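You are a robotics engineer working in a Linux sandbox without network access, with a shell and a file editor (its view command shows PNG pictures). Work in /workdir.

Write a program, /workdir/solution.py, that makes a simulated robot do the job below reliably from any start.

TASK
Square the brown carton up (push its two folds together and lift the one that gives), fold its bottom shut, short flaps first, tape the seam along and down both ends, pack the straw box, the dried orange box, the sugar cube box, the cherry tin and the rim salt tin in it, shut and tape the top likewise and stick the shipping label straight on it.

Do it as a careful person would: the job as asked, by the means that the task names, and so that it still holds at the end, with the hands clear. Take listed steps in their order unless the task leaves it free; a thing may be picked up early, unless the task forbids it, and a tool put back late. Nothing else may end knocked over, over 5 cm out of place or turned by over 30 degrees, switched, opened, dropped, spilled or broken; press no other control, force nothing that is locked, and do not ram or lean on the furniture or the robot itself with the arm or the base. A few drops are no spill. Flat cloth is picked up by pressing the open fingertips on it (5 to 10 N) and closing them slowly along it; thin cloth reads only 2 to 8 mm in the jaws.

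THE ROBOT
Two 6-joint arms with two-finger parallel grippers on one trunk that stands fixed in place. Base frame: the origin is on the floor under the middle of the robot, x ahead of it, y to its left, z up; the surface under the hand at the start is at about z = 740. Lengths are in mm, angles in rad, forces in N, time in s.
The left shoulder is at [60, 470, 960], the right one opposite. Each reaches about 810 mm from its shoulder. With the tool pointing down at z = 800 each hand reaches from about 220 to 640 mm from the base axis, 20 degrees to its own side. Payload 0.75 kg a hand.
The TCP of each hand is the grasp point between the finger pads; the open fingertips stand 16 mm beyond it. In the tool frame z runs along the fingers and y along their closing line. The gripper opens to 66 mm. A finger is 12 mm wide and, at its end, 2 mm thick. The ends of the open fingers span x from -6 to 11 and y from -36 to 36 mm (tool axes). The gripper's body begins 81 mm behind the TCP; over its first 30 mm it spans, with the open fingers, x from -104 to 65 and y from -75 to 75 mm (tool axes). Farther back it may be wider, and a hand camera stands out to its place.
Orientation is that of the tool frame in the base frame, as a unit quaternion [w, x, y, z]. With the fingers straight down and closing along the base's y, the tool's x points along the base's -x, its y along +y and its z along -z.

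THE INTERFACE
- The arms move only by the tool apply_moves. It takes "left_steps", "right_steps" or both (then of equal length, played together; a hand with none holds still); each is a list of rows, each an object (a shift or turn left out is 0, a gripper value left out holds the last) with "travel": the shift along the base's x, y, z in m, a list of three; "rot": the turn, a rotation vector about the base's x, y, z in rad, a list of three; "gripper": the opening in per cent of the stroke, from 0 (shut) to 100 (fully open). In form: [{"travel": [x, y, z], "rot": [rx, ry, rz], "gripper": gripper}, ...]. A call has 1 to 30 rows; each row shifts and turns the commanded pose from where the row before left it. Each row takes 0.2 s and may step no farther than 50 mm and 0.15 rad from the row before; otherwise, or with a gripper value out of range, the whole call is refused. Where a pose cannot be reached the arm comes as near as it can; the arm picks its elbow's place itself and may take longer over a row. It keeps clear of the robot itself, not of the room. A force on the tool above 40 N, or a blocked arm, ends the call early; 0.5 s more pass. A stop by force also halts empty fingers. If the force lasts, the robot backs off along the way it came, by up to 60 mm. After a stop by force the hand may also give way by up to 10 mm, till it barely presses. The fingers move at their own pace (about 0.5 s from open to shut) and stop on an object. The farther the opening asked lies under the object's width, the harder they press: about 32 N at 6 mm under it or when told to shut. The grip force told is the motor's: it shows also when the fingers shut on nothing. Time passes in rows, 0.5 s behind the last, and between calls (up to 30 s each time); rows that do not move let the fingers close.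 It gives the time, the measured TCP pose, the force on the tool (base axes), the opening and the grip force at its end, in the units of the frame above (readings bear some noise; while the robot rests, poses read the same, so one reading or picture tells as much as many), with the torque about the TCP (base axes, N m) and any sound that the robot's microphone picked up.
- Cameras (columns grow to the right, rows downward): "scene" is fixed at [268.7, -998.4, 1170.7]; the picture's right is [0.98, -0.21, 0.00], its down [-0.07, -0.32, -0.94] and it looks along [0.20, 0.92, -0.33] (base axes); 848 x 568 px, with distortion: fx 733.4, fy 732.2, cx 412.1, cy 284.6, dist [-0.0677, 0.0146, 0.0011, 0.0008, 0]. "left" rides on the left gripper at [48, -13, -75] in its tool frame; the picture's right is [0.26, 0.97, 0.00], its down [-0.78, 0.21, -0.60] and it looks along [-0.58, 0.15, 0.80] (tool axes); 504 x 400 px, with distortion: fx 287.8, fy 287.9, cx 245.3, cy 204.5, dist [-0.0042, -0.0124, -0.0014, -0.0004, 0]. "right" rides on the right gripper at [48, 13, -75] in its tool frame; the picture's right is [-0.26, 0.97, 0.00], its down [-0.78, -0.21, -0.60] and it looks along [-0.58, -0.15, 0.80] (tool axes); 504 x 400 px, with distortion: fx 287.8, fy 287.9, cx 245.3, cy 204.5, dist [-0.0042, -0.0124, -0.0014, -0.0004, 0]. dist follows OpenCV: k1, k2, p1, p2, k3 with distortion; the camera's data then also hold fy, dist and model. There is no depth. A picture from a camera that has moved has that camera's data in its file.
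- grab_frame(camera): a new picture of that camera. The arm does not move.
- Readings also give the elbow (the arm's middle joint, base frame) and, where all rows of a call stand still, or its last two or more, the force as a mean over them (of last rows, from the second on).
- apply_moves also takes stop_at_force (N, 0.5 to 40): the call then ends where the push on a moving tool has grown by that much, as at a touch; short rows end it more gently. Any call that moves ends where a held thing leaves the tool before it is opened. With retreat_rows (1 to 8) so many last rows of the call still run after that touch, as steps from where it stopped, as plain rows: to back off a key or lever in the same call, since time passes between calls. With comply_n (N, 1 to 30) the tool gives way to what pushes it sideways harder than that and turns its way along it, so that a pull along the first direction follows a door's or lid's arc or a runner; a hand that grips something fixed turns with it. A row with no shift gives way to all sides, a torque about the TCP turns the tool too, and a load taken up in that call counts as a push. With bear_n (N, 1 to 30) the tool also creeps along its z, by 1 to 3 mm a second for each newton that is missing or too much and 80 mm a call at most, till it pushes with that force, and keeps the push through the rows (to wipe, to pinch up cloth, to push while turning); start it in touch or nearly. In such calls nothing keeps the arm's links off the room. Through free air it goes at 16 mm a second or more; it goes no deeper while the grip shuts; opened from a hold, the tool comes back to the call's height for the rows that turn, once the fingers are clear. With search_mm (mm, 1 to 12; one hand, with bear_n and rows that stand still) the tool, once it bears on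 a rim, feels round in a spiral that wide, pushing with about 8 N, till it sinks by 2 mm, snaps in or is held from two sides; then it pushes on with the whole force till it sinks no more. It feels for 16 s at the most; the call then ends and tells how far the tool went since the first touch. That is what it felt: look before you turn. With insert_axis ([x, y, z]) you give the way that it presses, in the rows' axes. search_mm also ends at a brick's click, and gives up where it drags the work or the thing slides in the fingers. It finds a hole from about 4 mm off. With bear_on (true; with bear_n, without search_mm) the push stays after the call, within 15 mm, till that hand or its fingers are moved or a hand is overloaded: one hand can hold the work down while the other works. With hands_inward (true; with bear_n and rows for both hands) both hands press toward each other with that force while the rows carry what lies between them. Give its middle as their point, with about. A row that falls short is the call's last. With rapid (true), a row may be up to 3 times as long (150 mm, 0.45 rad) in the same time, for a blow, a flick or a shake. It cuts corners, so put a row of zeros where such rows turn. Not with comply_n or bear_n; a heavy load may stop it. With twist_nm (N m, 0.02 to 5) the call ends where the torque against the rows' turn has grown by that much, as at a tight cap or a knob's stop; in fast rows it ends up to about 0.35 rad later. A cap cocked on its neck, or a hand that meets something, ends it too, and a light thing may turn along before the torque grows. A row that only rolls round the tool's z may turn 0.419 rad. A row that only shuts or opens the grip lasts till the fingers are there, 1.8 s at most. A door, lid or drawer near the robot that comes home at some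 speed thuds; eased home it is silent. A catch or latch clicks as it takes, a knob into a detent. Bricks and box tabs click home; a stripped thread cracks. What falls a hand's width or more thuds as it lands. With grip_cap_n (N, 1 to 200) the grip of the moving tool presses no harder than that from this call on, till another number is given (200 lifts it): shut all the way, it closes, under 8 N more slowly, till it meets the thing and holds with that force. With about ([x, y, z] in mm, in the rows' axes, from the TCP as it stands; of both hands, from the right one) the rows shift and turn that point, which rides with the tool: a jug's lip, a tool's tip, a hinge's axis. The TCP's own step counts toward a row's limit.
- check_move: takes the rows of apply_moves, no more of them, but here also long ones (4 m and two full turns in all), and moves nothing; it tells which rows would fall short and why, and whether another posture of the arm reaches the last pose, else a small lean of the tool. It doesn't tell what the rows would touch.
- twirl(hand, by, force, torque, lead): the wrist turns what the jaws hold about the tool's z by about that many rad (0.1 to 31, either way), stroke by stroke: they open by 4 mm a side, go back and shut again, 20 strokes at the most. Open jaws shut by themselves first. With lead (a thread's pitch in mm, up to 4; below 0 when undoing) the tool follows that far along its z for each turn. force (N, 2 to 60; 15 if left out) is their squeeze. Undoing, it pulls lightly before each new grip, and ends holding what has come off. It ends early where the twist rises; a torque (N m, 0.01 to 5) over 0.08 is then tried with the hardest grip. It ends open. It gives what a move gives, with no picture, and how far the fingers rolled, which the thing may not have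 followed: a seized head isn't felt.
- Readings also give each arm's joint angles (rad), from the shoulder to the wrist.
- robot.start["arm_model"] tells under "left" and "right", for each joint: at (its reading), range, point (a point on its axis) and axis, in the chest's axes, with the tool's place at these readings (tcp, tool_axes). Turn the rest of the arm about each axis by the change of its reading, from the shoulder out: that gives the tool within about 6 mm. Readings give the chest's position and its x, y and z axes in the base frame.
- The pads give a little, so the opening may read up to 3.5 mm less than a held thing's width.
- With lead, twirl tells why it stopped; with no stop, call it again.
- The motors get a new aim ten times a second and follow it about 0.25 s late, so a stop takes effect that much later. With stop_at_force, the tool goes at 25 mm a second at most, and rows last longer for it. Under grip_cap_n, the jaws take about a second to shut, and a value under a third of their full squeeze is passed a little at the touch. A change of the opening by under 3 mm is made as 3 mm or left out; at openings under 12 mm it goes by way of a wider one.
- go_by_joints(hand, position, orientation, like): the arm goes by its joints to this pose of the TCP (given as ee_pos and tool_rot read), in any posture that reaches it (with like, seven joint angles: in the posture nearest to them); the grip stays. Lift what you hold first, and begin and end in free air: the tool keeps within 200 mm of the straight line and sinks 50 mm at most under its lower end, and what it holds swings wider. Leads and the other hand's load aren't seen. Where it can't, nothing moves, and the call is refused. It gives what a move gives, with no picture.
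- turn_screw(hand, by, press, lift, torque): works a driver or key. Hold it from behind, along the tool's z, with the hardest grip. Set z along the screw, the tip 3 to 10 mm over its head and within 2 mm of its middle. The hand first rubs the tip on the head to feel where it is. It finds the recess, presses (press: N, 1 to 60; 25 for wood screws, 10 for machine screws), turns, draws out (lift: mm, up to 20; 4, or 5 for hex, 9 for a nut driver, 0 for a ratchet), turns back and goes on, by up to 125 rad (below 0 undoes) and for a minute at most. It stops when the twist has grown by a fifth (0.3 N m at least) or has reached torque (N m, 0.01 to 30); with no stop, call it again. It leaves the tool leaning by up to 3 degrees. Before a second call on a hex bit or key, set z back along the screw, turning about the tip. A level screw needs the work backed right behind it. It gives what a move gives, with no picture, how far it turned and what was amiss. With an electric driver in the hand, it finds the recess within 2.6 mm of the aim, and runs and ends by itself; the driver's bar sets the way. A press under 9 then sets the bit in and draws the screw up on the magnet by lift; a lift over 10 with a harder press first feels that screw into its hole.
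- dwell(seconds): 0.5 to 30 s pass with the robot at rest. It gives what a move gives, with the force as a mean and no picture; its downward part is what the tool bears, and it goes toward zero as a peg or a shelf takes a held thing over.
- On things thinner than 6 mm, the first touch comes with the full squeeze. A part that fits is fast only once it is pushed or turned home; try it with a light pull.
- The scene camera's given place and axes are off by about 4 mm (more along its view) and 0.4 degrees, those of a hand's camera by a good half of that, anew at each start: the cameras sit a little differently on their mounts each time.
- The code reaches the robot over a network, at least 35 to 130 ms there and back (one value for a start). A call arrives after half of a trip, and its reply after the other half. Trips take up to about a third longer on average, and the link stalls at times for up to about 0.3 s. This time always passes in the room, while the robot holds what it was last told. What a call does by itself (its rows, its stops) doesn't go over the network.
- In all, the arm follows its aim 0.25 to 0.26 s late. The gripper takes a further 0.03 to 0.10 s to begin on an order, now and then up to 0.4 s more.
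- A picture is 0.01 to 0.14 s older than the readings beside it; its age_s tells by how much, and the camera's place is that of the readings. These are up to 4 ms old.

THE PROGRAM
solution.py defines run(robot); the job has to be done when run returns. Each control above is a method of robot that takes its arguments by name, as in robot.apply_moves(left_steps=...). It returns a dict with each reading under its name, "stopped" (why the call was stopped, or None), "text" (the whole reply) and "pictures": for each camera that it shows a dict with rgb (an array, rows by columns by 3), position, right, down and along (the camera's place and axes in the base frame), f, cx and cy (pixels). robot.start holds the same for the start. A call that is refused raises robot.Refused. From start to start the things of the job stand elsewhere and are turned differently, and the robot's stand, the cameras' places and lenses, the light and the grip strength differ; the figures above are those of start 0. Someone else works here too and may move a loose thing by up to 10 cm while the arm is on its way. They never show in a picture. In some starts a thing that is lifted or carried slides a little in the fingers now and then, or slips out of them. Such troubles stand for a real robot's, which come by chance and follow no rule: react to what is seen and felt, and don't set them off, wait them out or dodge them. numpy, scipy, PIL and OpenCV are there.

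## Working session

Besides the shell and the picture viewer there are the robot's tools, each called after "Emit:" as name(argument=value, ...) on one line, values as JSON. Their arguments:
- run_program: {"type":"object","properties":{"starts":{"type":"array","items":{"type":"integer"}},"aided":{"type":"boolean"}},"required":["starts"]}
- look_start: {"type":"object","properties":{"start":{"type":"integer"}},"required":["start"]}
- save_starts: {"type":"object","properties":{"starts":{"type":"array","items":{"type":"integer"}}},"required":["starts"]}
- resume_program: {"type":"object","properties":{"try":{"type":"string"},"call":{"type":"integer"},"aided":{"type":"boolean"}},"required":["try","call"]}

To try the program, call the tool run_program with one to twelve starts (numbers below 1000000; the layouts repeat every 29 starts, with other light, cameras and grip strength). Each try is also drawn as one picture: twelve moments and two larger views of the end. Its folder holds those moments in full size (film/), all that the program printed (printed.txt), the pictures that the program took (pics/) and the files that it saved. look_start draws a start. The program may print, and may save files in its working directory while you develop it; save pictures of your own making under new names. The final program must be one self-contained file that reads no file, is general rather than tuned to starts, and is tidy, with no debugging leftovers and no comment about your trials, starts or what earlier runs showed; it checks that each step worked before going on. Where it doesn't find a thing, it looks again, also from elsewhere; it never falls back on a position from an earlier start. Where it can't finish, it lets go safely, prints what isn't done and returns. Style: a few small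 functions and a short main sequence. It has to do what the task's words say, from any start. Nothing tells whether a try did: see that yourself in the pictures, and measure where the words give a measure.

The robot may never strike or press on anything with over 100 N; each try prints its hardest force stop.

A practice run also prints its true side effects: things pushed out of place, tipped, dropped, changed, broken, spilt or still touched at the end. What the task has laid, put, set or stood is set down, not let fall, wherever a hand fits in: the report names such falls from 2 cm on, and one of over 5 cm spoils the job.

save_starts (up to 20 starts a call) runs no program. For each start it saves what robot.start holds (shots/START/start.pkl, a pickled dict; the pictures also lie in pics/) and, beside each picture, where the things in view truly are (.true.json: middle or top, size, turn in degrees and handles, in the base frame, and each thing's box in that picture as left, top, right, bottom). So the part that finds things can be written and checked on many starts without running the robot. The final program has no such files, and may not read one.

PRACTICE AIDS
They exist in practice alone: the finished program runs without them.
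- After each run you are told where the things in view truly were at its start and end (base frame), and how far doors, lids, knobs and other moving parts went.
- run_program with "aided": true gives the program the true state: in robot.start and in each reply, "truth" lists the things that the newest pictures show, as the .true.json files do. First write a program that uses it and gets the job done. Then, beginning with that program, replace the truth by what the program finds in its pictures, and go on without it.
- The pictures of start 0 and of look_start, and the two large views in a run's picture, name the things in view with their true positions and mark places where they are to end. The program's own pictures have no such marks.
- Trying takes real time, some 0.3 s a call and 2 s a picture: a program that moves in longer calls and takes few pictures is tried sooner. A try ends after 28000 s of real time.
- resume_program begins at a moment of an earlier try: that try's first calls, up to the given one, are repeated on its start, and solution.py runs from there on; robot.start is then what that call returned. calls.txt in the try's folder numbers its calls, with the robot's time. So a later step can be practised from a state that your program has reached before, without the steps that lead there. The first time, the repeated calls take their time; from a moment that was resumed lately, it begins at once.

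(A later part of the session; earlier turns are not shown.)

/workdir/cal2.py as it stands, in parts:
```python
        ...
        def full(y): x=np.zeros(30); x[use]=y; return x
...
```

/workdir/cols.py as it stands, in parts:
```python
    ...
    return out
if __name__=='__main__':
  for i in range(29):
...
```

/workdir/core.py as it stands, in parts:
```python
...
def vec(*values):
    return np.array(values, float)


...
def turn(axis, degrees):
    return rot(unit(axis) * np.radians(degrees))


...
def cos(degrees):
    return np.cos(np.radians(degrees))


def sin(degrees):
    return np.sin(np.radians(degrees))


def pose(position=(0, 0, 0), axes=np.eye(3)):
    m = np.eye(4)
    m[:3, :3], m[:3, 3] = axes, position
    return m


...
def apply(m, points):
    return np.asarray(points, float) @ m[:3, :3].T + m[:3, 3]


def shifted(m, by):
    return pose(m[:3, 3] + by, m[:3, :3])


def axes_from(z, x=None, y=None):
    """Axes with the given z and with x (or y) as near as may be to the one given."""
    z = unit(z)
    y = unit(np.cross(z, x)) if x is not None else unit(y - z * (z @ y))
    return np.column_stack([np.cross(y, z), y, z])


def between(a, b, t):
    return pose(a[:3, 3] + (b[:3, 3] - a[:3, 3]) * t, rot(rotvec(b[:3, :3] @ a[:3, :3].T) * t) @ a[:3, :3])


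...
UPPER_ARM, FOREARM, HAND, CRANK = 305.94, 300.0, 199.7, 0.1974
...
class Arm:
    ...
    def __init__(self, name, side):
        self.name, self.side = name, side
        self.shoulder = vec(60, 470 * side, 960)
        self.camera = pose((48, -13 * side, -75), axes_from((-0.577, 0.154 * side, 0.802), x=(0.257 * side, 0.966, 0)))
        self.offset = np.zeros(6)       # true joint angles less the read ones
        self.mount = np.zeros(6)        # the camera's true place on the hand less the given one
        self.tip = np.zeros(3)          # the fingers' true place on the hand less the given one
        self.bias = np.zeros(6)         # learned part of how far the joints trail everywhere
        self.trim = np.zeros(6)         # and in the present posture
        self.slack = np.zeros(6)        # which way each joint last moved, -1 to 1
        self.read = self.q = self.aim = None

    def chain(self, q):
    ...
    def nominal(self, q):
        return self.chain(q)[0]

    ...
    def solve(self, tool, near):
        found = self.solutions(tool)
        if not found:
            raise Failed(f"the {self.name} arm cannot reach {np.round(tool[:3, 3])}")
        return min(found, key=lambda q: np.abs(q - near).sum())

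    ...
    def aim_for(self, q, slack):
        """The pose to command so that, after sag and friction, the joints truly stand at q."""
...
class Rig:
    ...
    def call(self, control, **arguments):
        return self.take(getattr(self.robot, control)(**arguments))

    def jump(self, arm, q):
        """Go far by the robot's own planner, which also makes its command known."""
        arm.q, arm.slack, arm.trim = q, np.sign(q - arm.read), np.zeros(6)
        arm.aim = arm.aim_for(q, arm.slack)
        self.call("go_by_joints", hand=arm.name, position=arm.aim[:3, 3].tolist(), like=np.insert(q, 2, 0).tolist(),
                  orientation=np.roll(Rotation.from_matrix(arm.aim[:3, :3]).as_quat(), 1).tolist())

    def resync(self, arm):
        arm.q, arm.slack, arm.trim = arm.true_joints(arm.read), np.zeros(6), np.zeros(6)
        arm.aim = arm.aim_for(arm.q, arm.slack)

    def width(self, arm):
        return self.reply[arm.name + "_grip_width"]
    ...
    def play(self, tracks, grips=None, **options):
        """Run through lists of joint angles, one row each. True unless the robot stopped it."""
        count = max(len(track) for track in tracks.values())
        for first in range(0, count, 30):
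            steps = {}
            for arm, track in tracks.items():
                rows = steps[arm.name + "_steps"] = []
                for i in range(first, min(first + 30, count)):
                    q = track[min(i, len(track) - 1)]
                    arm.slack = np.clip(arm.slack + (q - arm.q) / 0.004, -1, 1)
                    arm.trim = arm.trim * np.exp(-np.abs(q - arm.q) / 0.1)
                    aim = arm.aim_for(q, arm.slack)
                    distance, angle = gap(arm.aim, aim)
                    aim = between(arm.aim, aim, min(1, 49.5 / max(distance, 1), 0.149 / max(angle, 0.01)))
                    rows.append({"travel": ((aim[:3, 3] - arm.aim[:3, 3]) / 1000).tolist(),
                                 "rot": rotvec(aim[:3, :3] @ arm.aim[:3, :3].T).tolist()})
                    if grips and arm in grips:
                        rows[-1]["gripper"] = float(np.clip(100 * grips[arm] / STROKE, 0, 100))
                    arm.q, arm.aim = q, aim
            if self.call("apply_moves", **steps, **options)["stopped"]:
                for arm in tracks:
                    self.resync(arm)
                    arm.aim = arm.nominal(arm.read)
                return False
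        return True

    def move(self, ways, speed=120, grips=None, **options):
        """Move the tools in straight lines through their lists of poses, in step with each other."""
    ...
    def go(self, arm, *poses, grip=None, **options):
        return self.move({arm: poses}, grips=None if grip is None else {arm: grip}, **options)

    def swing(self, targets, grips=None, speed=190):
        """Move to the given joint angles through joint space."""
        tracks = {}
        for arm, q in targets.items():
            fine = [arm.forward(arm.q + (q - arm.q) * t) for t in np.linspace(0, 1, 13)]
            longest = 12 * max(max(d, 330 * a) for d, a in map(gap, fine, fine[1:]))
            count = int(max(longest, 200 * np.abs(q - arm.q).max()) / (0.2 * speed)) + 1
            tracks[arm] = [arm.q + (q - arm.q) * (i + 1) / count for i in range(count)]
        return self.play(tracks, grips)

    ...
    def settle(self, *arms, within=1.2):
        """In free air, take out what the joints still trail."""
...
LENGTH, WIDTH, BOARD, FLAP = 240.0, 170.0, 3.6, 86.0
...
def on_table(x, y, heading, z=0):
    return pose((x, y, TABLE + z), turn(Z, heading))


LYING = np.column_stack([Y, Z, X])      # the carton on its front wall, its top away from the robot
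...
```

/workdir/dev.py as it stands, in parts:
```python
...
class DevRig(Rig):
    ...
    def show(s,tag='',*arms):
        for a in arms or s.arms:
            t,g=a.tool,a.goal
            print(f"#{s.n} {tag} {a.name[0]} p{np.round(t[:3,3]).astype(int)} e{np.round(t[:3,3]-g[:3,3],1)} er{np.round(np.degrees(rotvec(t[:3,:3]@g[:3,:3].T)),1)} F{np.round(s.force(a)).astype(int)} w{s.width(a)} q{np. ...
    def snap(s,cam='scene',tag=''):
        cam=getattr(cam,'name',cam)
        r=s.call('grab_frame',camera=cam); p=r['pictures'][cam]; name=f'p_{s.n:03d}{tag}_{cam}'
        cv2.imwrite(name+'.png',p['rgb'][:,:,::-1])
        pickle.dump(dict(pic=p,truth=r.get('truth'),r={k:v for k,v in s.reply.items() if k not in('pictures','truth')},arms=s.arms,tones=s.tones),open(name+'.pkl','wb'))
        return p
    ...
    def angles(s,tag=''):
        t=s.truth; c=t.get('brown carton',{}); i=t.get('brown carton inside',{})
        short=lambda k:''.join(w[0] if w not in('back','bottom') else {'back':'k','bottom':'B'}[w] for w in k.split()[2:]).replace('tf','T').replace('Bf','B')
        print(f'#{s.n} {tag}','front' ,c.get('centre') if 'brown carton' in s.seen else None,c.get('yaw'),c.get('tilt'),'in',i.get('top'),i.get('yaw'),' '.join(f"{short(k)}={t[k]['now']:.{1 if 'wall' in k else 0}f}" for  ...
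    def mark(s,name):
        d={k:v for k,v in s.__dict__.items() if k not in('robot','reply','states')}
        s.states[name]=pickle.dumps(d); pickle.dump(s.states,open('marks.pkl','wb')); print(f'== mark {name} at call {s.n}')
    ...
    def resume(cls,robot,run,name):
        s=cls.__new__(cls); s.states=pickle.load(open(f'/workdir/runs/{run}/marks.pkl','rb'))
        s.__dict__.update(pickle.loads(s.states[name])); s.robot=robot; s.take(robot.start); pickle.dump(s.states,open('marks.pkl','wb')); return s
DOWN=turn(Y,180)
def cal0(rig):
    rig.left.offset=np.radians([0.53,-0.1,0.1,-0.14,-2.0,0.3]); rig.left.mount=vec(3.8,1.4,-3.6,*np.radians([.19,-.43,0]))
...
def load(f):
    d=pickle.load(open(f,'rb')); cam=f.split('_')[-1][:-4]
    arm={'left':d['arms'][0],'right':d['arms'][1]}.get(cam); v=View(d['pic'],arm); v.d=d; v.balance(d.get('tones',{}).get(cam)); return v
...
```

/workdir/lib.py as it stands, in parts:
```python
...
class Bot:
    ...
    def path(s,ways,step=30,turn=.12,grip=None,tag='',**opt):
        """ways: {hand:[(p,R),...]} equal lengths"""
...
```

```bash
cd /workdir; cat cols.py | head -15; cat > lay.py <<'E'
from dev import *
import json,glob
def truth(i):
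    t={}
    for f in glob.glob(f'/workdir/shots/{i}/pics/*.true.json'):
        for x in json.load(open(f))['things']: t[x['name']]=x
    return t
def flat(t):
    k='brown carton inside'
    if 'brown carton' in t: c=t['brown carton']; p=vec(*c['centre'][:2],0); h=c['yaw']+90
    else: c=t[k]; h=c['yaw']+90; p=vec(*c['top'][:2],0)+turn(Z,h)@X*45
    p=p-turn(Z,h)@Y*85; return p[0],p[1],h
if __name__=='__main__':
  W=np.full((5*330,6*330,3),255,np.uint8)
  for i in range(29):
    t=truth(i); x,y,h=flat(t); im=W[(i//6)*330:(i//6+1)*330,(i%6)*330:(i%6+1)*330]
    px=lambda p:np.round(np.stack([165-p[...,1]/4.4,300-(p[...,0]-100)/3.2*.727-60],-1)).astype(np.int32)
    def rect(x,y,h,a,b,col): cv2.polylines(im,[px(apply(on_table(x,y,h),[(-a/2,-b/2,0),(a/2,-b/2,0),(a/2,b/2,0),(-a/2,b/2,0)]))],True,col,1)
    rect(x,y,h,274,410,(0,90,160)); rect(100,0,0,164,1400,(90,90,90))
    for k,v in t.items():
        if 'carton' not in k and 'size' in v and 'centre' in v: rect(*v['centre'][:2],v['yaw'],*v['size'][:2],(0,0,255) if 'gun' in k else (200,0,0) if 'label' in k else (0,130,0))
    cv2.circle(im,tuple(px(vec(450,0,0))),2,(0,0,0),-1); cv2.putText(im,f'{i}: {x:.0f},{y:.0f},{h:.0f}',(5,40),0,.55,(0,0,0),1)
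  cv2.imwrite('v/lay.png',np.vstack([W[r*330+20:r*330+240] for r in range(5)]))
E
python lay.py
```

```text
from dev import *
import json,collections
S=collections.defaultdict(list)
def truth(i):
    d={}
    for c in['scene','left','right']:
        for t in json.load(open(f'shots/{i}/pics/000_{c}.true.json'))['things']: d[t['name']]=t
    return d
def views(i):
    s=pickle.load(open(f'shots/{i}/start.pkl','rb')); out=[View(s['pictures']['scene'])]
    for n,sd in(('left',1),('right',-1)):
        a=Arm(n,sd); a.read=np.delete(s[n+'_joint angles'],2); out.append(View(s['pictures'][n],a))
    return out
if __name__=='__main__':
  for i in range(29):
```

View /workdir/v/lay.png

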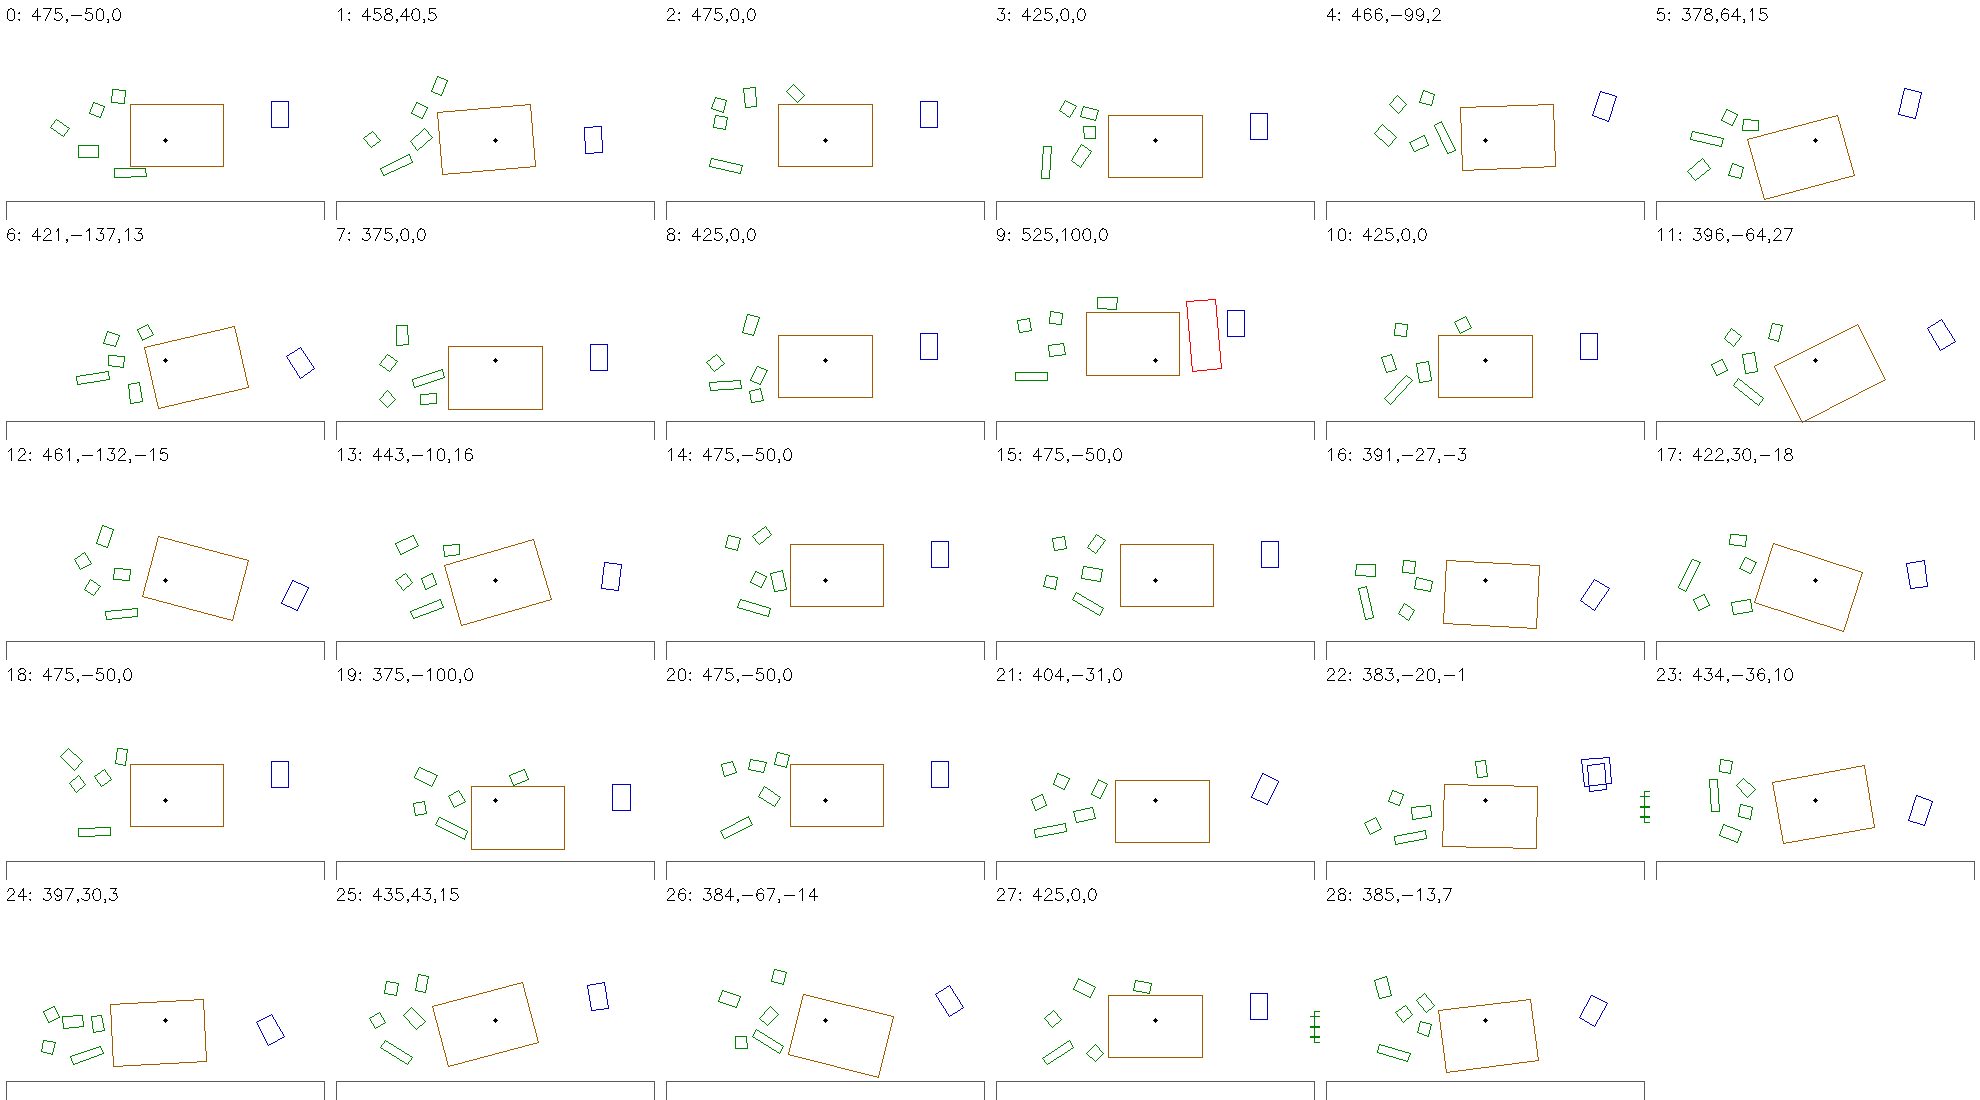

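```bash
cd /workdir
cat > steps.py <<'E'
from core import *

HELD = 100      # the angle at the folds while the open carton is carried


# ---------------------------------------------------------------- squaring the carton and standing it up

def pusher(contact, push, lean, up=Z):
    """The open fingers side by side, their tips at contact, leaning from -up towards push."""
    axes = axes_from(push * sin(lean) - up * cos(lean), x=push * cos(lean) + up * sin(lean))
    return pose(contact, axes) @ pose((-np.interp(lean, (80, 100), (8.6, -1.2)), 0, -16))


def on_end_wall(carton, square, side, across, lean, press=0, height=0):
    """The fingers on a short wall, along the carton's height."""
    along, out = vec(-cos(square), sin(square), 0), side * vec(sin(square), cos(square), 0)
    return carton @ pusher(side * X * LENGTH / 2 + along * across + out * (BOARD - press) + Z * height, -out, lean, along)


def lying(fold, square):
    """The carton on its front wall, with its left fold at the origin of fold."""
    return fold @ pose((0, -LENGTH / 2 - WIDTH / 2 * cos(square), BOARD + WIDTH / 2 * sin(square)), LYING)


def at_left_fold(fold, square, press):
    return fold @ pusher(vec(0, -press, np.interp(square, (25, 45), (6, 12))), -Y, np.interp(square, (30, 90), (24, 42)))


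def at_right_fold(fold, square, press, lean=0):
    below = np.interp(square, (25, 70), (8, 18))
    corner = vec(0, -LENGTH - WIDTH * cos(square) - BOARD * sin(square), BOARD + WIDTH * sin(square))
    return fold @ pusher(corner + Y * press, Y, lean) @ pose((-0.2 * below, 0, below))


def both(rig, pairs, **options):
    return rig.move(dict(zip(rig.arms, zip(*pairs))), **options)


def stretch(arm, tool):
    return np.linalg.norm(apply(tool, -Z * HAND) - arm.shoulder)


def easiest_slide(rig, fold, hands):
    """How the left fold is to slide to the right with the angle, so that neither arm has to stretch."""
    slide = min(range(0, 171, 10), key=lambda by: max(map(stretch, rig.arms, hands(fold @ pose(-Y * by), 90))))
    return lambda square: fold @ pose(-Y * slide * max(0, 1 - cos(square) / cos(35)))


def break_folds(rig, flat):
    def hands(fold, square, press=3):
        return at_left_fold(fold, square, press), at_right_fold(fold, square, press)

    fold = easiest_slide(rig, flat @ pose(Y * 205), hands)
    wide = hands(fold(2), 2, -7)
    rig.swing({arm: arm.solve(shifted(tool, Z * 120), arm.q) for arm, tool in zip(rig.arms, wide)})
    both(rig, [[shifted(tool, Z * 15) for tool in wide]])
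    rig.settle(*rig.arms)
    both(rig, [wide], speed=50)
    both(rig, [hands(fold(2), *stage) for stage in ((2, 8), (6, 25), (10, 25))], speed=25)
    both(rig, [hands(fold(2), square, 25) for square in (15, 20, 25)], speed=40)
    both(rig, [hands(fold(a), a, np.interp(a, (25, 45), (25, 3))) for a in range(30, 96, 5)], speed=70); rig.angles('open')
    both(rig, [hands(fold(a), a, np.interp(a, (30, 50), (-4, 2))) for a in range(90, 29, -5)], speed=90); rig.angles('rest')
    return fold(2)


def take_up(rig, fold):
    def hands(fold, square, press=4):
        lean = 90 - square + np.interp(square, (35, HELD), (20, 60))
        return (on_end_wall(lying(fold, square), square, 1, -10, 90 - lean if False else np.interp(square, (35, HELD), (75, 50)), press),
                at_right_fold(fold, square, press))

    fold = easiest_slide(rig, fold, hands)
    first = hands(fold(35), 35, -12)[0]
    rig.go(rig.left, shifted(rig.left.goal, fold(35)[:3, 1] * 12 + Z * 8), shifted(rig.left.goal, Z * 70), first)
    for r in (range(35,56,5),range(60,81,5),range(85,HELD+1,5)):
        both(rig, [hands(fold(a), a) for a in r], speed=60); rig.angles(); rig.show()
    carton = lying(fold(HELD), HELD)
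    rig.go(rig.right, *(on_end_wall(carton, HELD, -1, 67, lean, 4) for lean in (15, 30, 45, 60)))
    return carton
E
cat > solution.py <<'E'
import sys; sys.path.insert(0,'/workdir')
from dev import *
from steps import *
def run(robot):
    g=DevRig.resume(robot,'012_start0','survey'); L,R=g.arms
    F=on_table(*g.mem['place']); fold=break_folds(g,F); g.mem['fold']=fold; g.mark('rest')
    C0=take_up(g,fold); g.angles('sq'); g.show(); g.snap()
    g.mem['C0']=C0; g.mark('square')
    hands=lambda C,ll,lr,press=5:(on_end_wall(C,HELD,1,-10,ll,press),on_end_wall(C,HELD,-1,67,lr,press))
    C1=F@pose((0,0,200),LYING)
    both(g,[hands(shifted(C0,Z*40),55,65)],speed=50); g.angles('lift'); g.show()
    both(g,[hands(between(shifted(C0,Z*40),C1,t),55+35*t,65+25*t) for t in (.25,.5,.75,1)],speed=80); g.angles('up'); g.snap()
    C2=F@pose((0,0,200),turn(Y,90)@LYING)
    both(g,[hands(between(C1,C2,t),90,90) for t in np.linspace(0,1,10)[1:]],speed=100); g.angles('turned'); g.snap()
    C3=shifted(C2,-Z*66)
    both(g,[hands(C3,90,90)],speed=50); g.angles('down'); g.show(); g.snap(); g.mem['C3']=C3; g.mark('stood')
    both(g,[hands(C3,90,90,-45)],speed=40); g.angles('free'); g.snap()
    both(g,[hands(shifted(C3,Z*150),90,90,-60)]); g.snap(); g.angles(); g.mark('free')
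E
```

```text
(no output)
```

Emit:
resume_program(try="012_start0", call=44, aided=true)

```text
start 0: the program ran to its end; ended at 143 s after 25 calls; force stops 1, the hardest at 40 N; side effects: none; picture: runs/035_start0/film.png
truly, at the start (base frame, mm): brown carton middle [475.0, 35.0, 742.0], turned -90.0 degrees; straw box middle [310.0, 156.0, 753.0], turned -89.0 degrees; brown carton inside top [430.0, 35.0, 828.0], turned -90.0 degrees; dried orange box middle [402.0, 339.0, 757.0], turned -90.0 degrees; sugar cube box middle [507.0, 465.0, 755.0], turned -127.0 degrees; cherry tin middle [587.0, 300.0, 760.0], turned 159.0 degrees; rim salt tin middle [646.0, 207.0, 754.0], turned -94.0 degrees; shipping label middle [565.0, -505.0, 815.0], turned -90.0 degrees; brown carton left bottom flap middle [385.0, 70.0, 749.0], turned to 0.0 degrees (shut 90.0, open 0.0); brown carton left wall middle [475.0, 70.0, 749.0], turned to 2.0 degrees (shut 90.0, open 0.0); brown carton front bottom flap middle [381.0, 35.0, 742.0], turned to 0.0 degrees (shut 90.0, open 0.0); brown carton back bottom flap middle [381.0, -135.0, 752.0], turned to 0.0 degrees (shut 90.0, open 0.0); brown carton right bottom flap middle [385.0, -170.0, 745.0], turned to -0.0 degrees (shut 90.0, open 0.0); brown carton left top flap middle [565.0, 70.0, 749.0], turned to 0.0 degrees (shut 90.0, open 0.0); brown carton back wall middle [475.0, -135.0, 752.0], turned to 178.0 degrees (shut 90.0, open 0.0); brown carton front top flap middle [569.0, 35.0, 742.0], turned to 0.0 degrees (shut 90.0, open 0.0)
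truly, at the end (base frame, mm): brown carton middle [476.0, -1.0, 742.0], turned -90.0 degrees; straw box middle [310.0, 156.0, 753.0], turned -89.0 degrees; brown carton inside top [431.0, -1.0, 828.0], turned -90.0 degrees; dried orange box middle [402.0, 339.0, 757.0], turned -90.0 degrees; sugar cube box middle [507.0, 465.0, 755.0], turned -127.0 degrees; cherry tin middle [587.0, 300.0, 760.0], turned 159.0 degrees; rim salt tin middle [646.0, 207.0, 754.0], turned -94.0 degrees; shipping label middle [565.0, -505.0, 815.0], turned -90.0 degrees; brown carton back top flap middle [569.0, -150.0, 827.0], turned to 0.0 degrees (shut 90.0, open 0.0); brown carton back wall middle [476.0, -150.0, 827.0], turned to 151.6 degrees (shut 90.0, open 0.0); brown carton left wall middle [476.0, 46.0, 786.0], turned to 28.4 degrees (shut 90.0, open 0.0); brown carton left bottom flap middle [386.0, 46.0, 786.0], turned to 0.0 degrees (shut 90.0, open 0.0); brown carton right top flap middle [565.0, -196.0, 783.0], turned to 0.1 degrees (shut 90.0, open 0.0); brown carton right wall middle [475.0, -196.0, 783.0], turned to 28.4 degrees (shut 90.0, open 0.0); brown carton left top flap middle [566.0, 45.0, 786.0], turned to 0.0 degrees (shut 90.0, open 0.0); brown carton back bottom flap middle [382.0, -150.0, 827.0], turned to 0.0 degrees (shut 90.0, open 0.0)
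truly, parts that move: brown carton left bottom flap turns from 90 (shut) to 0 (open) degrees: 0 at the start, 0 to 0 on the way, 0 at the end; brown carton left wall turns from 90 (shut) to 0 (open) degrees: 2 at the start, 2 to 96.6 on the way, 28.4 at the end; brown carton front bottom flap turns from 90 (shut) to 0 (open) degrees: 0 at the start, 0 to 0.1 on the way, 0.1 at the end; brown carton back bottom flap turns from 90 (shut) to 0 (open) degrees: 0 at the start, 0 to 0 on the way, 0 at the end; brown carton right bottom flap turns from 90 (shut) to 0 (open) degrees: -0 at the start, -0 to -0 on the way, -0 at the end; brown carton left top flap turns from 90 (shut) to 0 (open) degrees: 0 at the start, 0 to 0 on the way, 0 at the end; brown carton back wall turns from 90 (shut) to 0 (open) degrees: 178 at the start, 83.4 to 178 on the way, 151.6 at the end; brown carton front top flap turns from 90 (shut) to 0 (open) degrees: 0 at the start, 0 to 0.4 on the way, 0.4 at the end
#51 open front None -90.0 0 in [430.0, -101.0, 832.0] -90.0 lw=96.6 rw=96.6
  #52 >> ['stopped in row 9 (right hand): the force on the tool passed its limit at 40 N (the readings are from after the stop); the commanded pose is now the measured one']
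#52 rest front None -90.0 0 in [431.0, -14.0, 829.0] -90.0 lw=61.0 rw=61.0
== mark rest at call 52
#54  front None -90.0 0 in [431.0, 0.0, 828.0] -90.0 lw=30.3 rw=30.3
#54  l p[482  79 819] e[ 2.5 -5.1  5.6] er[-0.8 -0.7 -0.1] F[10 -7 -4] w65.9 q[0.6 0.8 1.3 0.7 0.8 1.7]
#54  r p[ 483 -232  911] e[ 4.7  4.4 27. ] er[ 1.8 -2.7 -0.1] F[ 0  0 -5] w65.9 q[0.5 0.5 1.4 0.1 1.2 2.1]
#55  front None -90.0 0 in [431.0, 0.0, 828.0] -90.0 lw=30.3 rw=30.3
#55  l p[482  44 828] e[ 2.8 -3.4  6.2] er[-0.8 -0.9  0.4] F[-7  4  4] w65.9 q[0.6 0.8 1.4 1.1 0.8 1.4]
#55  r p[ 485 -233  936] e[ 6.   5.8 27. ] er[ 1.9 -3.  -0.1] F[-1 -1 -6] w65.9 q[0.5 0.4 1.4 0.1 1.3 2.1]
#56  front None -90.0 0 in [431.0, -1.0, 828.0] -90.0 lw=28.6 rw=28.6
#56  l p[483   8 827] e[ 4.2 -5.9  9. ] er[-1.  -1.   0.3] F[-9  6  4] w65.9 q[0.6 0.9 1.3 1.4 0.8 1.1]
#56  r p[ 485 -233  936] e[ 6.   6.1 27.2] er[ 2.1 -3.4 -0.1] F[10  6  1] w65.9 q[0.5 0.4 1.4 0.1 1.3 2.1]
#57 sq front None -90.0 0 in [431.0, -1.0, 828.0] -90.0 lw=28.5 rw=28.5
#57  l p[483   8 827] e[ 4.  -6.5  8.8] er[-1.2 -0.9  0.2] F[-7  5  3] w65.9 q[0.6 0.9 1.3 1.4 0.8 1.1]
#57  r p[ 483 -243  923] e[ 4.1  4.  25.9] er[ 1.7 -1.8 -1.9] F[1 1 3] w65.9 q[0.1 0.4 1.8 1.1 1.1 1.1]
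== mark square at call 58
#59 lift front [476.0, -1.0, 742.0] -90.0 0 in [431.0, -1.0, 828.0] -90.0 lw=28.4 rw=28.4
#59  l p[482   8 862] e[ 3.1 -5.8  5.1] er[-0.8 -0.6  0.4] F[10 -8 -7] w65.9 q[0.6 0.8 1.3 1.5 0.9 1.1]
#59  r p[ 485 -242  961] e[ 6.2  4.5 26.1] er[ 1.6 -1.6 -2.5] F[ 0  1 -4] w65.9 q[0.1 0.3 1.7 1.2 1.2 1.1]
#60 up front [476.0, -1.0, 742.0] -90.0 0 in [431.0, -1.0, 828.0] -90.0 lw=28.4
#62 turned front [476.0, -1.0, 742.0] -90.0 0 in [431.0, -1.0, 828.0] -90.0 lw=28.4 rw=28.4
#64 down front [476.0, -1.0, 742.0] -90.0 0 in [431.0, -1.0, 828.0] -90.0 lw=28.4 rw=28.4
#64  l p[465  73 883] e[ 2.  -7.1  8.9] er[ 0.6 -0.6  0.8] F[-6  2  5] w65.9 q[0.5 0.8 1.8 2.2 1.2 2. ]
#64  r p[ 548 -172  900] e[ 4.2  3.6 26.2] er[-2.7 -0.9 -1.9] F[-14  -2   4] w65.9 q[0.2 1.  1.2 1.6 1.5 2.5]
== mark stood at call 65
#66 free front [476.0, -1.0, 742.0] -90.0 0 in [431.0, -1.0, 828.0] -90.0 lw=28.4 rw=28.4
#69  front [476.0, -1.0, 742.0] -90.0 0 in [431.0, -1.0, 828.0] -90.0 lw=28.4 rw=28.4
== mark free at call 69
```

```bash
cd /workdir; python - <<'E'
s=open('core.py').read()
s=s.replace('''            if self.call("apply_moves", **steps, **options)["stopped"]:
                for arm in tracks:
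                    self.resync(arm)
                    arm.aim = arm.nominal(arm.read)
                return False
''','''            reply = self.call("apply_moves", **steps, **options)
            if reply["stopped"] or "out of reach" in reply["text"]:
                for arm in tracks:
                    self.resync(arm)
                return False
''')
s=s.replace('''        arm.aim = arm.aim_for(arm.q, arm.slack)

    def width''','''        arm.aim, arm.adrift = arm.aim_for(arm.q, arm.slack), True

    def width''')
s=s.replace('''        arm.aim = arm.aim_for(q, arm.slack)
        self.call("go_by''','''        arm.aim, arm.adrift = arm.aim_for(q, arm.slack), False
        self.call("go_by''')
s=s.replace('''        self.read = self.q = self.aim = None
''','''        self.adrift = False             # whether its command is known only roughly
        self.read = self.q = self.aim = None
''')
s=s.replace('''        for arm, q in targets.items():
            fine =''','''        for arm, q in targets.items():
            if arm.adrift or q[4] * arm.q[4] < 0.03:
                self.jump(arm, q)
            fine =''')
open('core.py','w').write(s)
s=open('dev.py').read()
s=s.replace("s.robot=robot; s.take","s.robot=robot\n        for a in s.arms: a.adrift=getattr(a,'adrift',False)\n        s.take")
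open('dev.py','w').write(s)
s=open('steps.py').read()
s=s.replace('''def at_right_fold(fold, square, press, lean=0):
    below = np.interp(square, (25, 70), (8, 18))
''','''def at_right_fold(fold, square, press, lean=0):
    below = np.interp(square, (25, 90), (8, 30))
''')
s=s.replace('''    both(rig, [hands(fold(a), a, np.interp(a, (30, 50), (-4, 2))) for a in range(90, 29, -5)], speed=90); rig.angles('rest')
''','''    for r in (range(90,74,-5),range(70,54,-5),range(50,29,-5)):
      both(rig, [hands(fold(a), a, -5) for a in r], speed=70); rig.angles('rest'); rig.show()
''')
open('steps.py','w').write(s)
E
```

```text
(no output)
```

Emit:
resume_program(try="012_start0", call=44, aided=true)

```text
start 0: the program ran to its end; ended at 144 s after 27 calls; force stops 0; side effects: none; picture: runs/036_start0/film.png
truly, at the start (base frame, mm): brown carton middle [475.0, 35.0, 742.0], turned -90.0 degrees; straw box middle [310.0, 156.0, 753.0], turned -89.0 degrees; brown carton inside top [430.0, 35.0, 828.0], turned -90.0 degrees; dried orange box middle [402.0, 339.0, 757.0], turned -90.0 degrees; sugar cube box middle [507.0, 465.0, 755.0], turned -127.0 degrees; cherry tin middle [587.0, 300.0, 760.0], turned 159.0 degrees; rim salt tin middle [646.0, 207.0, 754.0], turned -94.0 degrees; shipping label middle [565.0, -505.0, 815.0], turned -90.0 degrees; brown carton left bottom flap middle [385.0, 70.0, 749.0], turned to 0.0 degrees (shut 90.0, open 0.0); brown carton left wall middle [475.0, 70.0, 749.0], turned to 2.0 degrees (shut 90.0, open 0.0); brown carton front bottom flap middle [381.0, 35.0, 742.0], turned to 0.0 degrees (shut 90.0, open 0.0); brown carton back bottom flap middle [381.0, -135.0, 752.0], turned to 0.0 degrees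 (shut 90.0, open 0.0); brown carton right bottom flap middle [385.0, -170.0, 745.0], turned to -0.0 degrees (shut 90.0, open 0.0); brown carton left top flap middle [565.0, 70.0, 749.0], turned to 0.0 degrees (shut 90.0, open 0.0); brown carton back wall middle [475.0, -135.0, 752.0], turned to 178.0 degrees (shut 90.0, open 0.0); brown carton front top flap middle [569.0, 35.0, 742.0], turned to 0.0 degrees (shut 90.0, open 0.0)
truly, at the end (base frame, mm): straw box middle [310.0, 156.0, 753.0], turned -89.0 degrees; brown carton inside top [435.0, 38.0, 828.0], turned -90.0 degrees; dried orange box middle [402.0, 339.0, 757.0], turned -90.0 degrees; sugar cube box middle [507.0, 465.0, 755.0], turned -127.0 degrees; cherry tin middle [587.0, 300.0, 760.0], turned 159.0 degrees; rim salt tin middle [646.0, 207.0, 754.0], turned -94.0 degrees; shipping label middle [565.0, -505.0, 815.0], turned -90.0 degrees; brown carton back top flap middle [572.0, -119.0, 811.0], turned to 0.0 degrees (shut 90.0, open 0.0); brown carton left wall middle [480.0, 80.0, 778.0], turned to 22.7 degrees (shut 90.0, open 0.0); brown carton back wall middle [479.0, -119.0, 811.0], turned to 157.3 degrees (shut 90.0, open 0.0); brown carton left bottom flap middle [390.0, 81.0, 778.0], turned to 0.0 degrees (shut 90.0, open 0.0); brown carton right top flap middle [568.0, -162.0, 775.0], turned to -0.0 degrees (shut 90.0, open 0.0); brown carton right wall middle [478.0, -161.0, 775.0], turned to 22.7 degrees (shut 90.0, open 0.0); brown carton left top flap middle [569.0, 80.0, 778.0], turned to 0.0 degrees (shut 90.0, open 0.0); red tape gun middle [514.0, -363.0, 769.0], turned 5.0 degrees; brown carton back bottom flap middle [385.0, -118.0, 811.0], turned to 0.0 degrees (shut 90.0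, open 0.0)
truly, parts that move: brown carton left bottom flap turns from 90 (shut) to 0 (open) degrees: 0 at the start, 0 to 0 on the way, 0 at the end; brown carton left wall turns from 90 (shut) to 0 (open) degrees: 2 at the start, 2 to 94.1 on the way, 22.7 at the end; brown carton front bottom flap turns from 90 (shut) to 0 (open) degrees: 0 at the start, 0 to 0.4 on the way, 0.4 at the end; brown carton back bottom flap turns from 90 (shut) to 0 (open) degrees: 0 at the start, 0 to 0 on the way, 0 at the end; brown carton right bottom flap turns from 90 (shut) to 0 (open) degrees: -0 at the start, -0 to -0 on the way, -0 at the end; brown carton left top flap turns from 90 (shut) to 0 (open) degrees: 0 at the start, 0 to 0 on the way, 0 at the end; brown carton back wall turns from 90 (shut) to 0 (open) degrees: 178 at the start, 85.9 to 178 on the way, 157.3 at the end; brown carton front top flap turns from 90 (shut) to 0 (open) degrees: 0 at the start, 0 to 0.2 on the way, 0.2 at the end
.9 q[0.5 0.8 1.5 0.8 0.8 1.5]
#53  r p[ 480 -240  882] e[ 1.6 -2.8  0.8] er[-0.1 -0.6  0.1] F[1 0 4] w65.9 q[0.5 0.5 1.4 0.  1.2 2. ]
#54 rest front None -90.0 0 in [434.0, 27.0, 828.0] -90.0 lw=29.1 rw=29.1
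#54  l p[478 170 758] e[-2.  -2.7 -0.3] er[-0.1  0.1 -0. ] F[-3  2 -2] w65.9 q[0.5 0.8 1.5 0.6 0.8 1.6]
#54  r p[ 480 -253  836] e[ 1.1 -2.1  1.5] er[-0.3 -0.1  0.5] F[1 1 3] w65.9 q[0.5 0.6 1.5 0.  1.1 2. ]
== mark rest at call 54
#56  front None -90.0 0 in [435.0, 39.0, 828.0] -90.0 lw=27.4 rw=27.4
#56  l p[478  87 813] e[-1.6  0.  -0.7] er[ 0.1  0.1 -0. ] F[10 -7 -5] w65.9 q[0.6 0.8 1.4 0.7 0.8 1.7]
#56  r p[ 479 -235  882] e[ 0.6 -0.8  1.7] er[-0.3 -0.4 -0.2] F[-1  0 -5] w65.9 q[0.5 0.5 1.4 0.  1.2 2.1]
#57  front None -90.0 0 in [435.0, 39.0, 828.0] -90.0 lw=27.4 rw=27.4
#57  l p[479  56 821] e[-0.6  0.7 -0.9] er[0.2 0.2 0.2] F[-4  2  3] w65.9 q[0.6 0.8 1.4 1.1 0.8 1.4]
#57  r p[ 479 -233  902] e[ 0.1 -0.6  1.4] er[-0.3 -0.4 -0. ] F[-2  0 -5] w65.9 q[0.5 0.5 1.4 0.  1.3 2.1]
#58  front None -90.0 0 in [435.0, 38.0, 828.0] -90.0 lw=22.8 rw=22.8
#58  l p[481  26 821] e[ 2.  -0.   2.6] er[-0.2 -0.3  0.4] F[-8  5  3] w65.9 q[0.6 0.9 1.4 1.4 0.9 1.1]
#58  r p[ 481 -230  901] e[ 1.9 -0.8  3.6] er[ 0.  -0.5 -0.1] F[-4 -2  2] w65.9 q[0.5 0.5 1.4 0.  1.3 2.1]
#59 sq front None -90.0 0 in [435.0, 38.0, 828.0] -90.0 lw=22.7 rw=22.7
#59  l p[481  25 820] e[ 1.4 -1.2  2.3] er[-0.2 -0.3  0.3] F[-6  5  4] w65.9 q[0.6 0.9 1.4 1.5 0.9 1.1]
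#59  r p[ 478 -236  897] e[-0.7 -0.8 -0.3] er[-0.1 -0.1 -0. ] F[1 0 3] w65.9 q[0.2 0.4 1.8 1.1 1.1 1.1]
== mark square at call 60
#61 lift front None -90.0 0 in [435.0, 38.0, 828.0] -90.0 lw=22.7 rw=22.7
#61  l p[479  24 856] e[-0.1 -1.  -0.6] er[-0.1  0.1 -0.2] F[11 -8 -5] w65.9 q[0.6 0.8 1.4 1.5 0.9 1.1]
#61  r p[ 479 -235  937] e[ 0.9 -0.6  2.2] er[-0.1 -0.3  0. ] F[ 0  1 -6] w65.9 q[0.1 0.4 1.7 1.2 1.1 1.1]
#62 up front None -90.0 0 in [435.0, 38.0, 828.0] -90.0 lw=22.7 rw=22.7
#64 turned front None -90.0 0 in [435.0, 38.0, 828.0] -90.0 lw=22.7 rw=22.7
#66 down front None -90.0 0 in [435.0, 38.0, 828.0] -90.0 lw=22.7 rw=22.7
#66  l p[463  79 877] e[-0.4 -1.   2.6] er[-0.2  0.   0. ] F[-6  4  6] w65.9 q[0.5 0.8 1.8 2.2 1.3 2. ]
#66  r p[ 544 -176  876] e[ 0.4 -0.4  2.2] er[ 0.2 -0.4 -0. ] F[-13  -1   4] w65.9 q[0.2 1.  1.2 1.6 1.6 2.4]
== mark stood at call 67
#68 free front None -90.0 0 in [435.0, 38.0, 828.0] -90.0 lw=22.7 rw=22.7
#71  front None -90.0 0 in [435.0, 38.0, 828.0] -90.0 lw=22.7 rw=22.7
== mark free at call 71
```

```bash
cd /workdir; python - <<'E'
s=open('steps.py').read()
a=s.index('def take_up')
s=s[:a]+'''def take_up(rig, fold):
    def hands(fold, square, press=4):
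        across, lean = np.interp(square, (28, 70), (-33, -15)), np.interp(square, (28, HELD), (90, 50))
        return on_end_wall(lying(fold, square), square, 1, across, lean, press * sin(square)), at_right_fold(fold, square, press)

    fold = easiest_slide(rig, fold, hands)
    aside = fold(28)[:3, 1] * 25
    left, right = hands(fold(28), 28)[0], hands(fold(22), 22, -4)[1]
    rig.go(rig.left, shifted(rig.left.goal, aside / 3 + Z * 8), shifted(left, aside + Z * 5))
    both(rig, [(shifted(left, aside), right), (left, right)], speed=60); rig.angles()
    for r in (range(30,56,5),range(60,81,5),range(85,HELD+1,5)):
        both(rig, [hands(fold(a), a) for a in r], speed=60); rig.angles(); rig.show()
    carton = lying(fold(HELD), HELD)
    rig.go(rig.right, *(on_end_wall(carton, HELD, -1, 55, lean, 4) for lean in (15, 30, 45, 60)))
    return carton
'''
open('steps.py','w').write(s)
s=open('solution.py').read().replace("'012_start0','survey'","'036_start0','rest'").replace("fold=break_folds(g,F); g.mem['fold']=fold; g.mark('rest')","fold=g.mem['fold']").replace('1,-10,','1,-15,').replace('-1,67','-1,55')
open('solution.py','w').write(s)
E
```

```text
(no output)
```

Emit:
resume_program(try="036_start0", call=54, aided=true)

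```text
start 0: the program ran to its end; ended at 146 s after 18 calls; force stops 0; side effects: none; picture: runs/037_start0/film.png
truly, at the start (base frame, mm): brown carton middle [475.0, 35.0, 742.0], turned -90.0 degrees; straw box middle [310.0, 156.0, 753.0], turned -89.0 degrees; brown carton inside top [430.0, 35.0, 828.0], turned -90.0 degrees; dried orange box middle [402.0, 339.0, 757.0], turned -90.0 degrees; sugar cube box middle [507.0, 465.0, 755.0], turned -127.0 degrees; cherry tin middle [587.0, 300.0, 760.0], turned 159.0 degrees; rim salt tin middle [646.0, 207.0, 754.0], turned -94.0 degrees; shipping label middle [565.0, -505.0, 815.0], turned -90.0 degrees; brown carton left bottom flap middle [385.0, 70.0, 749.0], turned to 0.0 degrees (shut 90.0, open 0.0); brown carton left wall middle [475.0, 70.0, 749.0], turned to 2.0 degrees (shut 90.0, open 0.0); brown carton front bottom flap middle [381.0, 35.0, 742.0], turned to 0.0 degrees (shut 90.0, open 0.0); brown carton back bottom flap middle [381.0, -135.0, 752.0], turned to 0.0 degrees (shut 90.0, open 0.0); brown carton right bottom flap middle [385.0, -170.0, 745.0], turned to -0.0 degrees (shut 90.0, open 0.0); brown carton left top flap middle [565.0, 70.0, 749.0], turned to 0.0 degrees (shut 90.0, open 0.0); brown carton back wall middle [475.0, -135.0, 752.0], turned to 178.0 degrees (shut 90.0, open 0.0); brown carton front top flap middle [569.0, 35.0, 742.0], turned to 0.0 degrees (shut 90.0, open 0.0)
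truly, at the end (base frame, mm): straw box middle [310.0, 156.0, 753.0], turned -89.0 degrees; brown carton inside top [436.0, 29.0, 828.0], turned -90.0 degrees; dried orange box middle [402.0, 339.0, 757.0], turned -90.0 degrees; sugar cube box middle [507.0, 465.0, 755.0], turned -127.0 degrees; cherry tin middle [587.0, 300.0, 760.0], turned 159.0 degrees; rim salt tin middle [646.0, 207.0, 754.0], turned -94.0 degrees; shipping label middle [565.0, -505.0, 815.0], turned -90.0 degrees; brown carton back top flap middle [574.0, -130.0, 807.0], turned to 0.0 degrees (shut 90.0, open 0.0); brown carton back wall middle [480.0, -130.0, 807.0], turned to 158.8 degrees (shut 90.0, open 0.0); brown carton left wall middle [481.0, 70.0, 776.0], turned to 21.2 degrees (shut 90.0, open 0.0); brown carton left bottom flap middle [391.0, 70.0, 776.0], turned to 0.0 degrees (shut 90.0, open 0.0); brown carton right top flap middle [570.0, -171.0, 773.0], turned to -0.0 degrees (shut 90.0, open 0.0); brown carton right wall middle [480.0, -171.0, 773.0], turned to 21.2 degrees (shut 90.0, open 0.0); red tape gun middle [514.0, -363.0, 769.0], turned 5.0 degrees; brown carton left top flap middle [571.0, 70.0, 776.0], turned to 0.0 degrees (shut 90.0, open 0.0); brown carton back bottom flap middle [387.0, -130.0, 807.0], turned to 0.0 degrees (shut 90.0, open 0.0)
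truly, parts that move: brown carton left bottom flap turns from 90 (shut) to 0 (open) degrees: 0 at the start, 0 to 0 on the way, 0 at the end; brown carton left wall turns from 90 (shut) to 0 (open) degrees: 2 at the start, 2 to 94.1 on the way, 21.2 at the end; brown carton front bottom flap turns from 90 (shut) to 0 (open) degrees: 0 at the start, 0 to 0.4 on the way, 0.4 at the end; brown carton back bottom flap turns from 90 (shut) to 0 (open) degrees: 0 at the start, 0 to 0 on the way, 0 at the end; brown carton right bottom flap turns from 90 (shut) to 0 (open) degrees: -0 at the start, -0 to -0 on the way, -0 at the end; brown carton left top flap turns from 90 (shut) to 0 (open) degrees: 0 at the start, 0 to 0 on the way, 0 at the end; brown carton back wall turns from 90 (shut) to 0 (open) degrees: 178 at the start, 85.9 to 178 on the way, 158.8 at the end; brown carton front top flap turns from 90 (shut) to 0 (open) degrees: 0 at the start, 0 to 0.2 on the way, 0.2 at the end
#56  front None -90.0 0 in [434.0, 27.0, 828.0] -90.0 lw=21.8 rw=21.8
#57  front None -90.0 0 in [437.0, 29.0, 828.0] -91.0 lw=27.2 rw=27.2
#57  l p[480  93 805] e[ 0.5 -2.1  2.7] er[-0.1 -0.3 -0.1] F[-7  4  3] w65.9 q[0.5 0.8 1.5 0.9 0.8 1.5]
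#57  r p[ 479 -236  882] e[ 0.6 -1.5  1.4] er[-0.2 -0.3 -0. ] F[ 0 -1 -6] w65.9 q[0.5 0.5 1.4 0.  1.2 2.1]
#58  front None -90.0 0 in [437.0, 29.0, 828.0] -91.0 lw=27.2 rw=27.2
#58  l p[480  54 818] e[ 0.7 -1.7  2.1] er[-0.3 -0.5 -0.2] F[-8  5  3] w65.9 q[0.5 0.8 1.4 1.2 0.8 1.2]
#58  r p[ 479 -234  902] e[ 0.2 -1.7  1.4] er[-0.2 -0.3  0. ] F[-2 -1 -6] w65.9 q[0.5 0.5 1.4 0.  1.3 2.1]
#59  front None -90.0 0 in [437.0, 28.0, 828.0] -90.0 lw=22.4 rw=22.4
#59  l p[481  24 816] e[ 1.5 -1.4  2.5] er[-0.3 -0.2 -0.2] F[-9  6  4] w65.9 q[0.6 0.9 1.4 1.4 0.9 1.1]
#59  r p[ 479 -230  899] e[ 0.6 -0.9  2. ] er[-0.1 -0.6  0. ] F[-6 -4  1] w65.9 q[0.5 0.5 1.4 0.  1.3 2.1]
#60 sq front None -90.0 0 in [437.0, 28.0, 828.0] -90.0 lw=22.3 rw=22.3
#60  l p[480  23 816] e[ 0.8 -2.7  2.5] er[-0.4 -0.2 -0.4] F[-7  5  5] w65.9 q[0.6 0.9 1.4 1.4 0.9 1.1]
#60  r p[ 478 -238  886] e[-0.3 -0.7  0.7] er[-0.  -0.2 -0.1] F[1 1 3] w65.9 q[0.2 0.5 1.8 1.1 1.1 1.1]
== mark square at call 61
#62 lift front None -90.0 0 in [437.0, 28.0, 828.0] -90.0 lw=22.2 rw=22.2
#62  l p[478  24 851] e[-1.6 -0.5 -0.9] er[-0.1  0.  -0.3] F[10 -7 -6] w65.9 q[0.6 0.8 1.4 1.5 0.9 1.1]
#62  r p[ 480 -237  924] e[ 1.3 -0.6  0.8] er[-0.1 -0.1  0.1] F[-1  0 -6] w65.9 q[0.1 0.4 1.8 1.2 1.1 1.1]
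#63 up front None -90.0 0 in [437.0, 28.0, 828.0] -90.0 lw=22.2 rw=22.2
#65 turned front None -90.0 0 in [437.0, 28.0, 828.0] -90.0 lw=22.2 rw=22.2
#67 down front None -90.0 0 in [436.0, 29.0, 828.0] -90.0 lw=21.3 rw=21.3
#67  l p[458  78 877] e[-0.4 -1.8  3.1] er[-0.2 -0.2  0. ] F[-6  3  5] w65.9 q[0.5 0.8 1.8 2.2 1.3 2. ]
#67  r p[ 533 -178  876] e[ 1.3 -0.3  2.4] er[ 0.3 -0.2 -0.1] F[-12  -2   4] w65.9 q[0.2 1.  1.3 1.6 1.6 2.4]
== mark stood at call 68
#69 free front None -90.0 0 in [436.0, 29.0, 828.0] -90.0 lw=21.2 rw=21.2
#72  front None -90.0 0 in [436.0, 29.0, 828.0] -90.0 lw=21.2 rw=21.2
== mark free at call 72
```

```bash
cd /workdir; python - <<'E'
s=open('steps.py').read()
s=s.replace('''def at_right_fold(fold, square, press, lean=0):
    below = np.interp(square, (25, 90), (8, 30))
''','''def at_right_fold(fold, square, press, below, lean=0):
''')
s=s.replace("at_right_fold(fold, square, press)\n\n    fold = easiest_slide(rig, flat","at_right_fold(fold, square, press, np.interp(square, (25, 90), (8, 30)))\n\n    fold = easiest_slide(rig, flat")
s=s.replace('(30, 90), (24, 42)','(30, 100), (24, 46)').replace('range(30, 96, 5)','range(30, 101, 5)')
s=s.replace('''    for r in (range(90,74,-5),range(70,54,-5),range(50,29,-5)):
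      both(rig, [hands(fold(a), a, -5) for a in r], speed=70); rig.angles('rest'); rig.show()
''','''    both(rig, [hands(fold(a), a, -5) for a in range(95, 29, -5)], speed=70); rig.angles('rest')
''')
a=s.index('def take_up')
s=s[:a]+'''def take_up(rig, fold):
    def hands(fold, square, press=4):
        across, lean = np.interp(square, (21, 70), (-42, -32)), np.interp(square, (21, HELD), (100, 45))
        return (on_end_wall(lying(fold, square), square, 1, across, lean, press * sin(square)),
                at_right_fold(fold, square, press, 28))

    fold = easiest_slide(rig, fold, hands)
    aside = fold(21)[:3, 1] * 20
    left, right = hands(fold(21), 21, 0)
    both(rig, [(shifted(rig.left.goal, aside / 3 + Z * 8), shifted(right, Z * 45 - aside)),
               (shifted(left, aside + Z * 5), shifted(right, -aside)), (left, right)], speed=60); rig.angles()
    for r in (range(25,41,5),range(45,66,5),range(70,HELD+1,5)):
        both(rig, [hands(fold(a), a) for a in r], speed=60); rig.angles(); rig.show()
    carton = lying(fold(HELD), HELD)
    rig.go(rig.right, *(on_end_wall(carton, HELD, -1, 57, lean, 4) for lean in (15, 30, 45, 60)))
    rig.go(rig.right, on_end_wall(carton, HELD, -1, 20, 60, 6), speed=60)
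    return carton
'''
open('steps.py','w').write(s)
s=open('solution.py').read().replace("'036_start0','rest'","'012_start0','survey'").replace("fold=g.mem['fold']","fold=break_folds(g,F); g.mem['fold']=fold; g.mark('rest')").replace('1,-15,','1,-32,').replace('-1,55','-1,20').replace('press=5','press=6')
open('solution.py','w').write(s)
E
```

```text
(no output)
```

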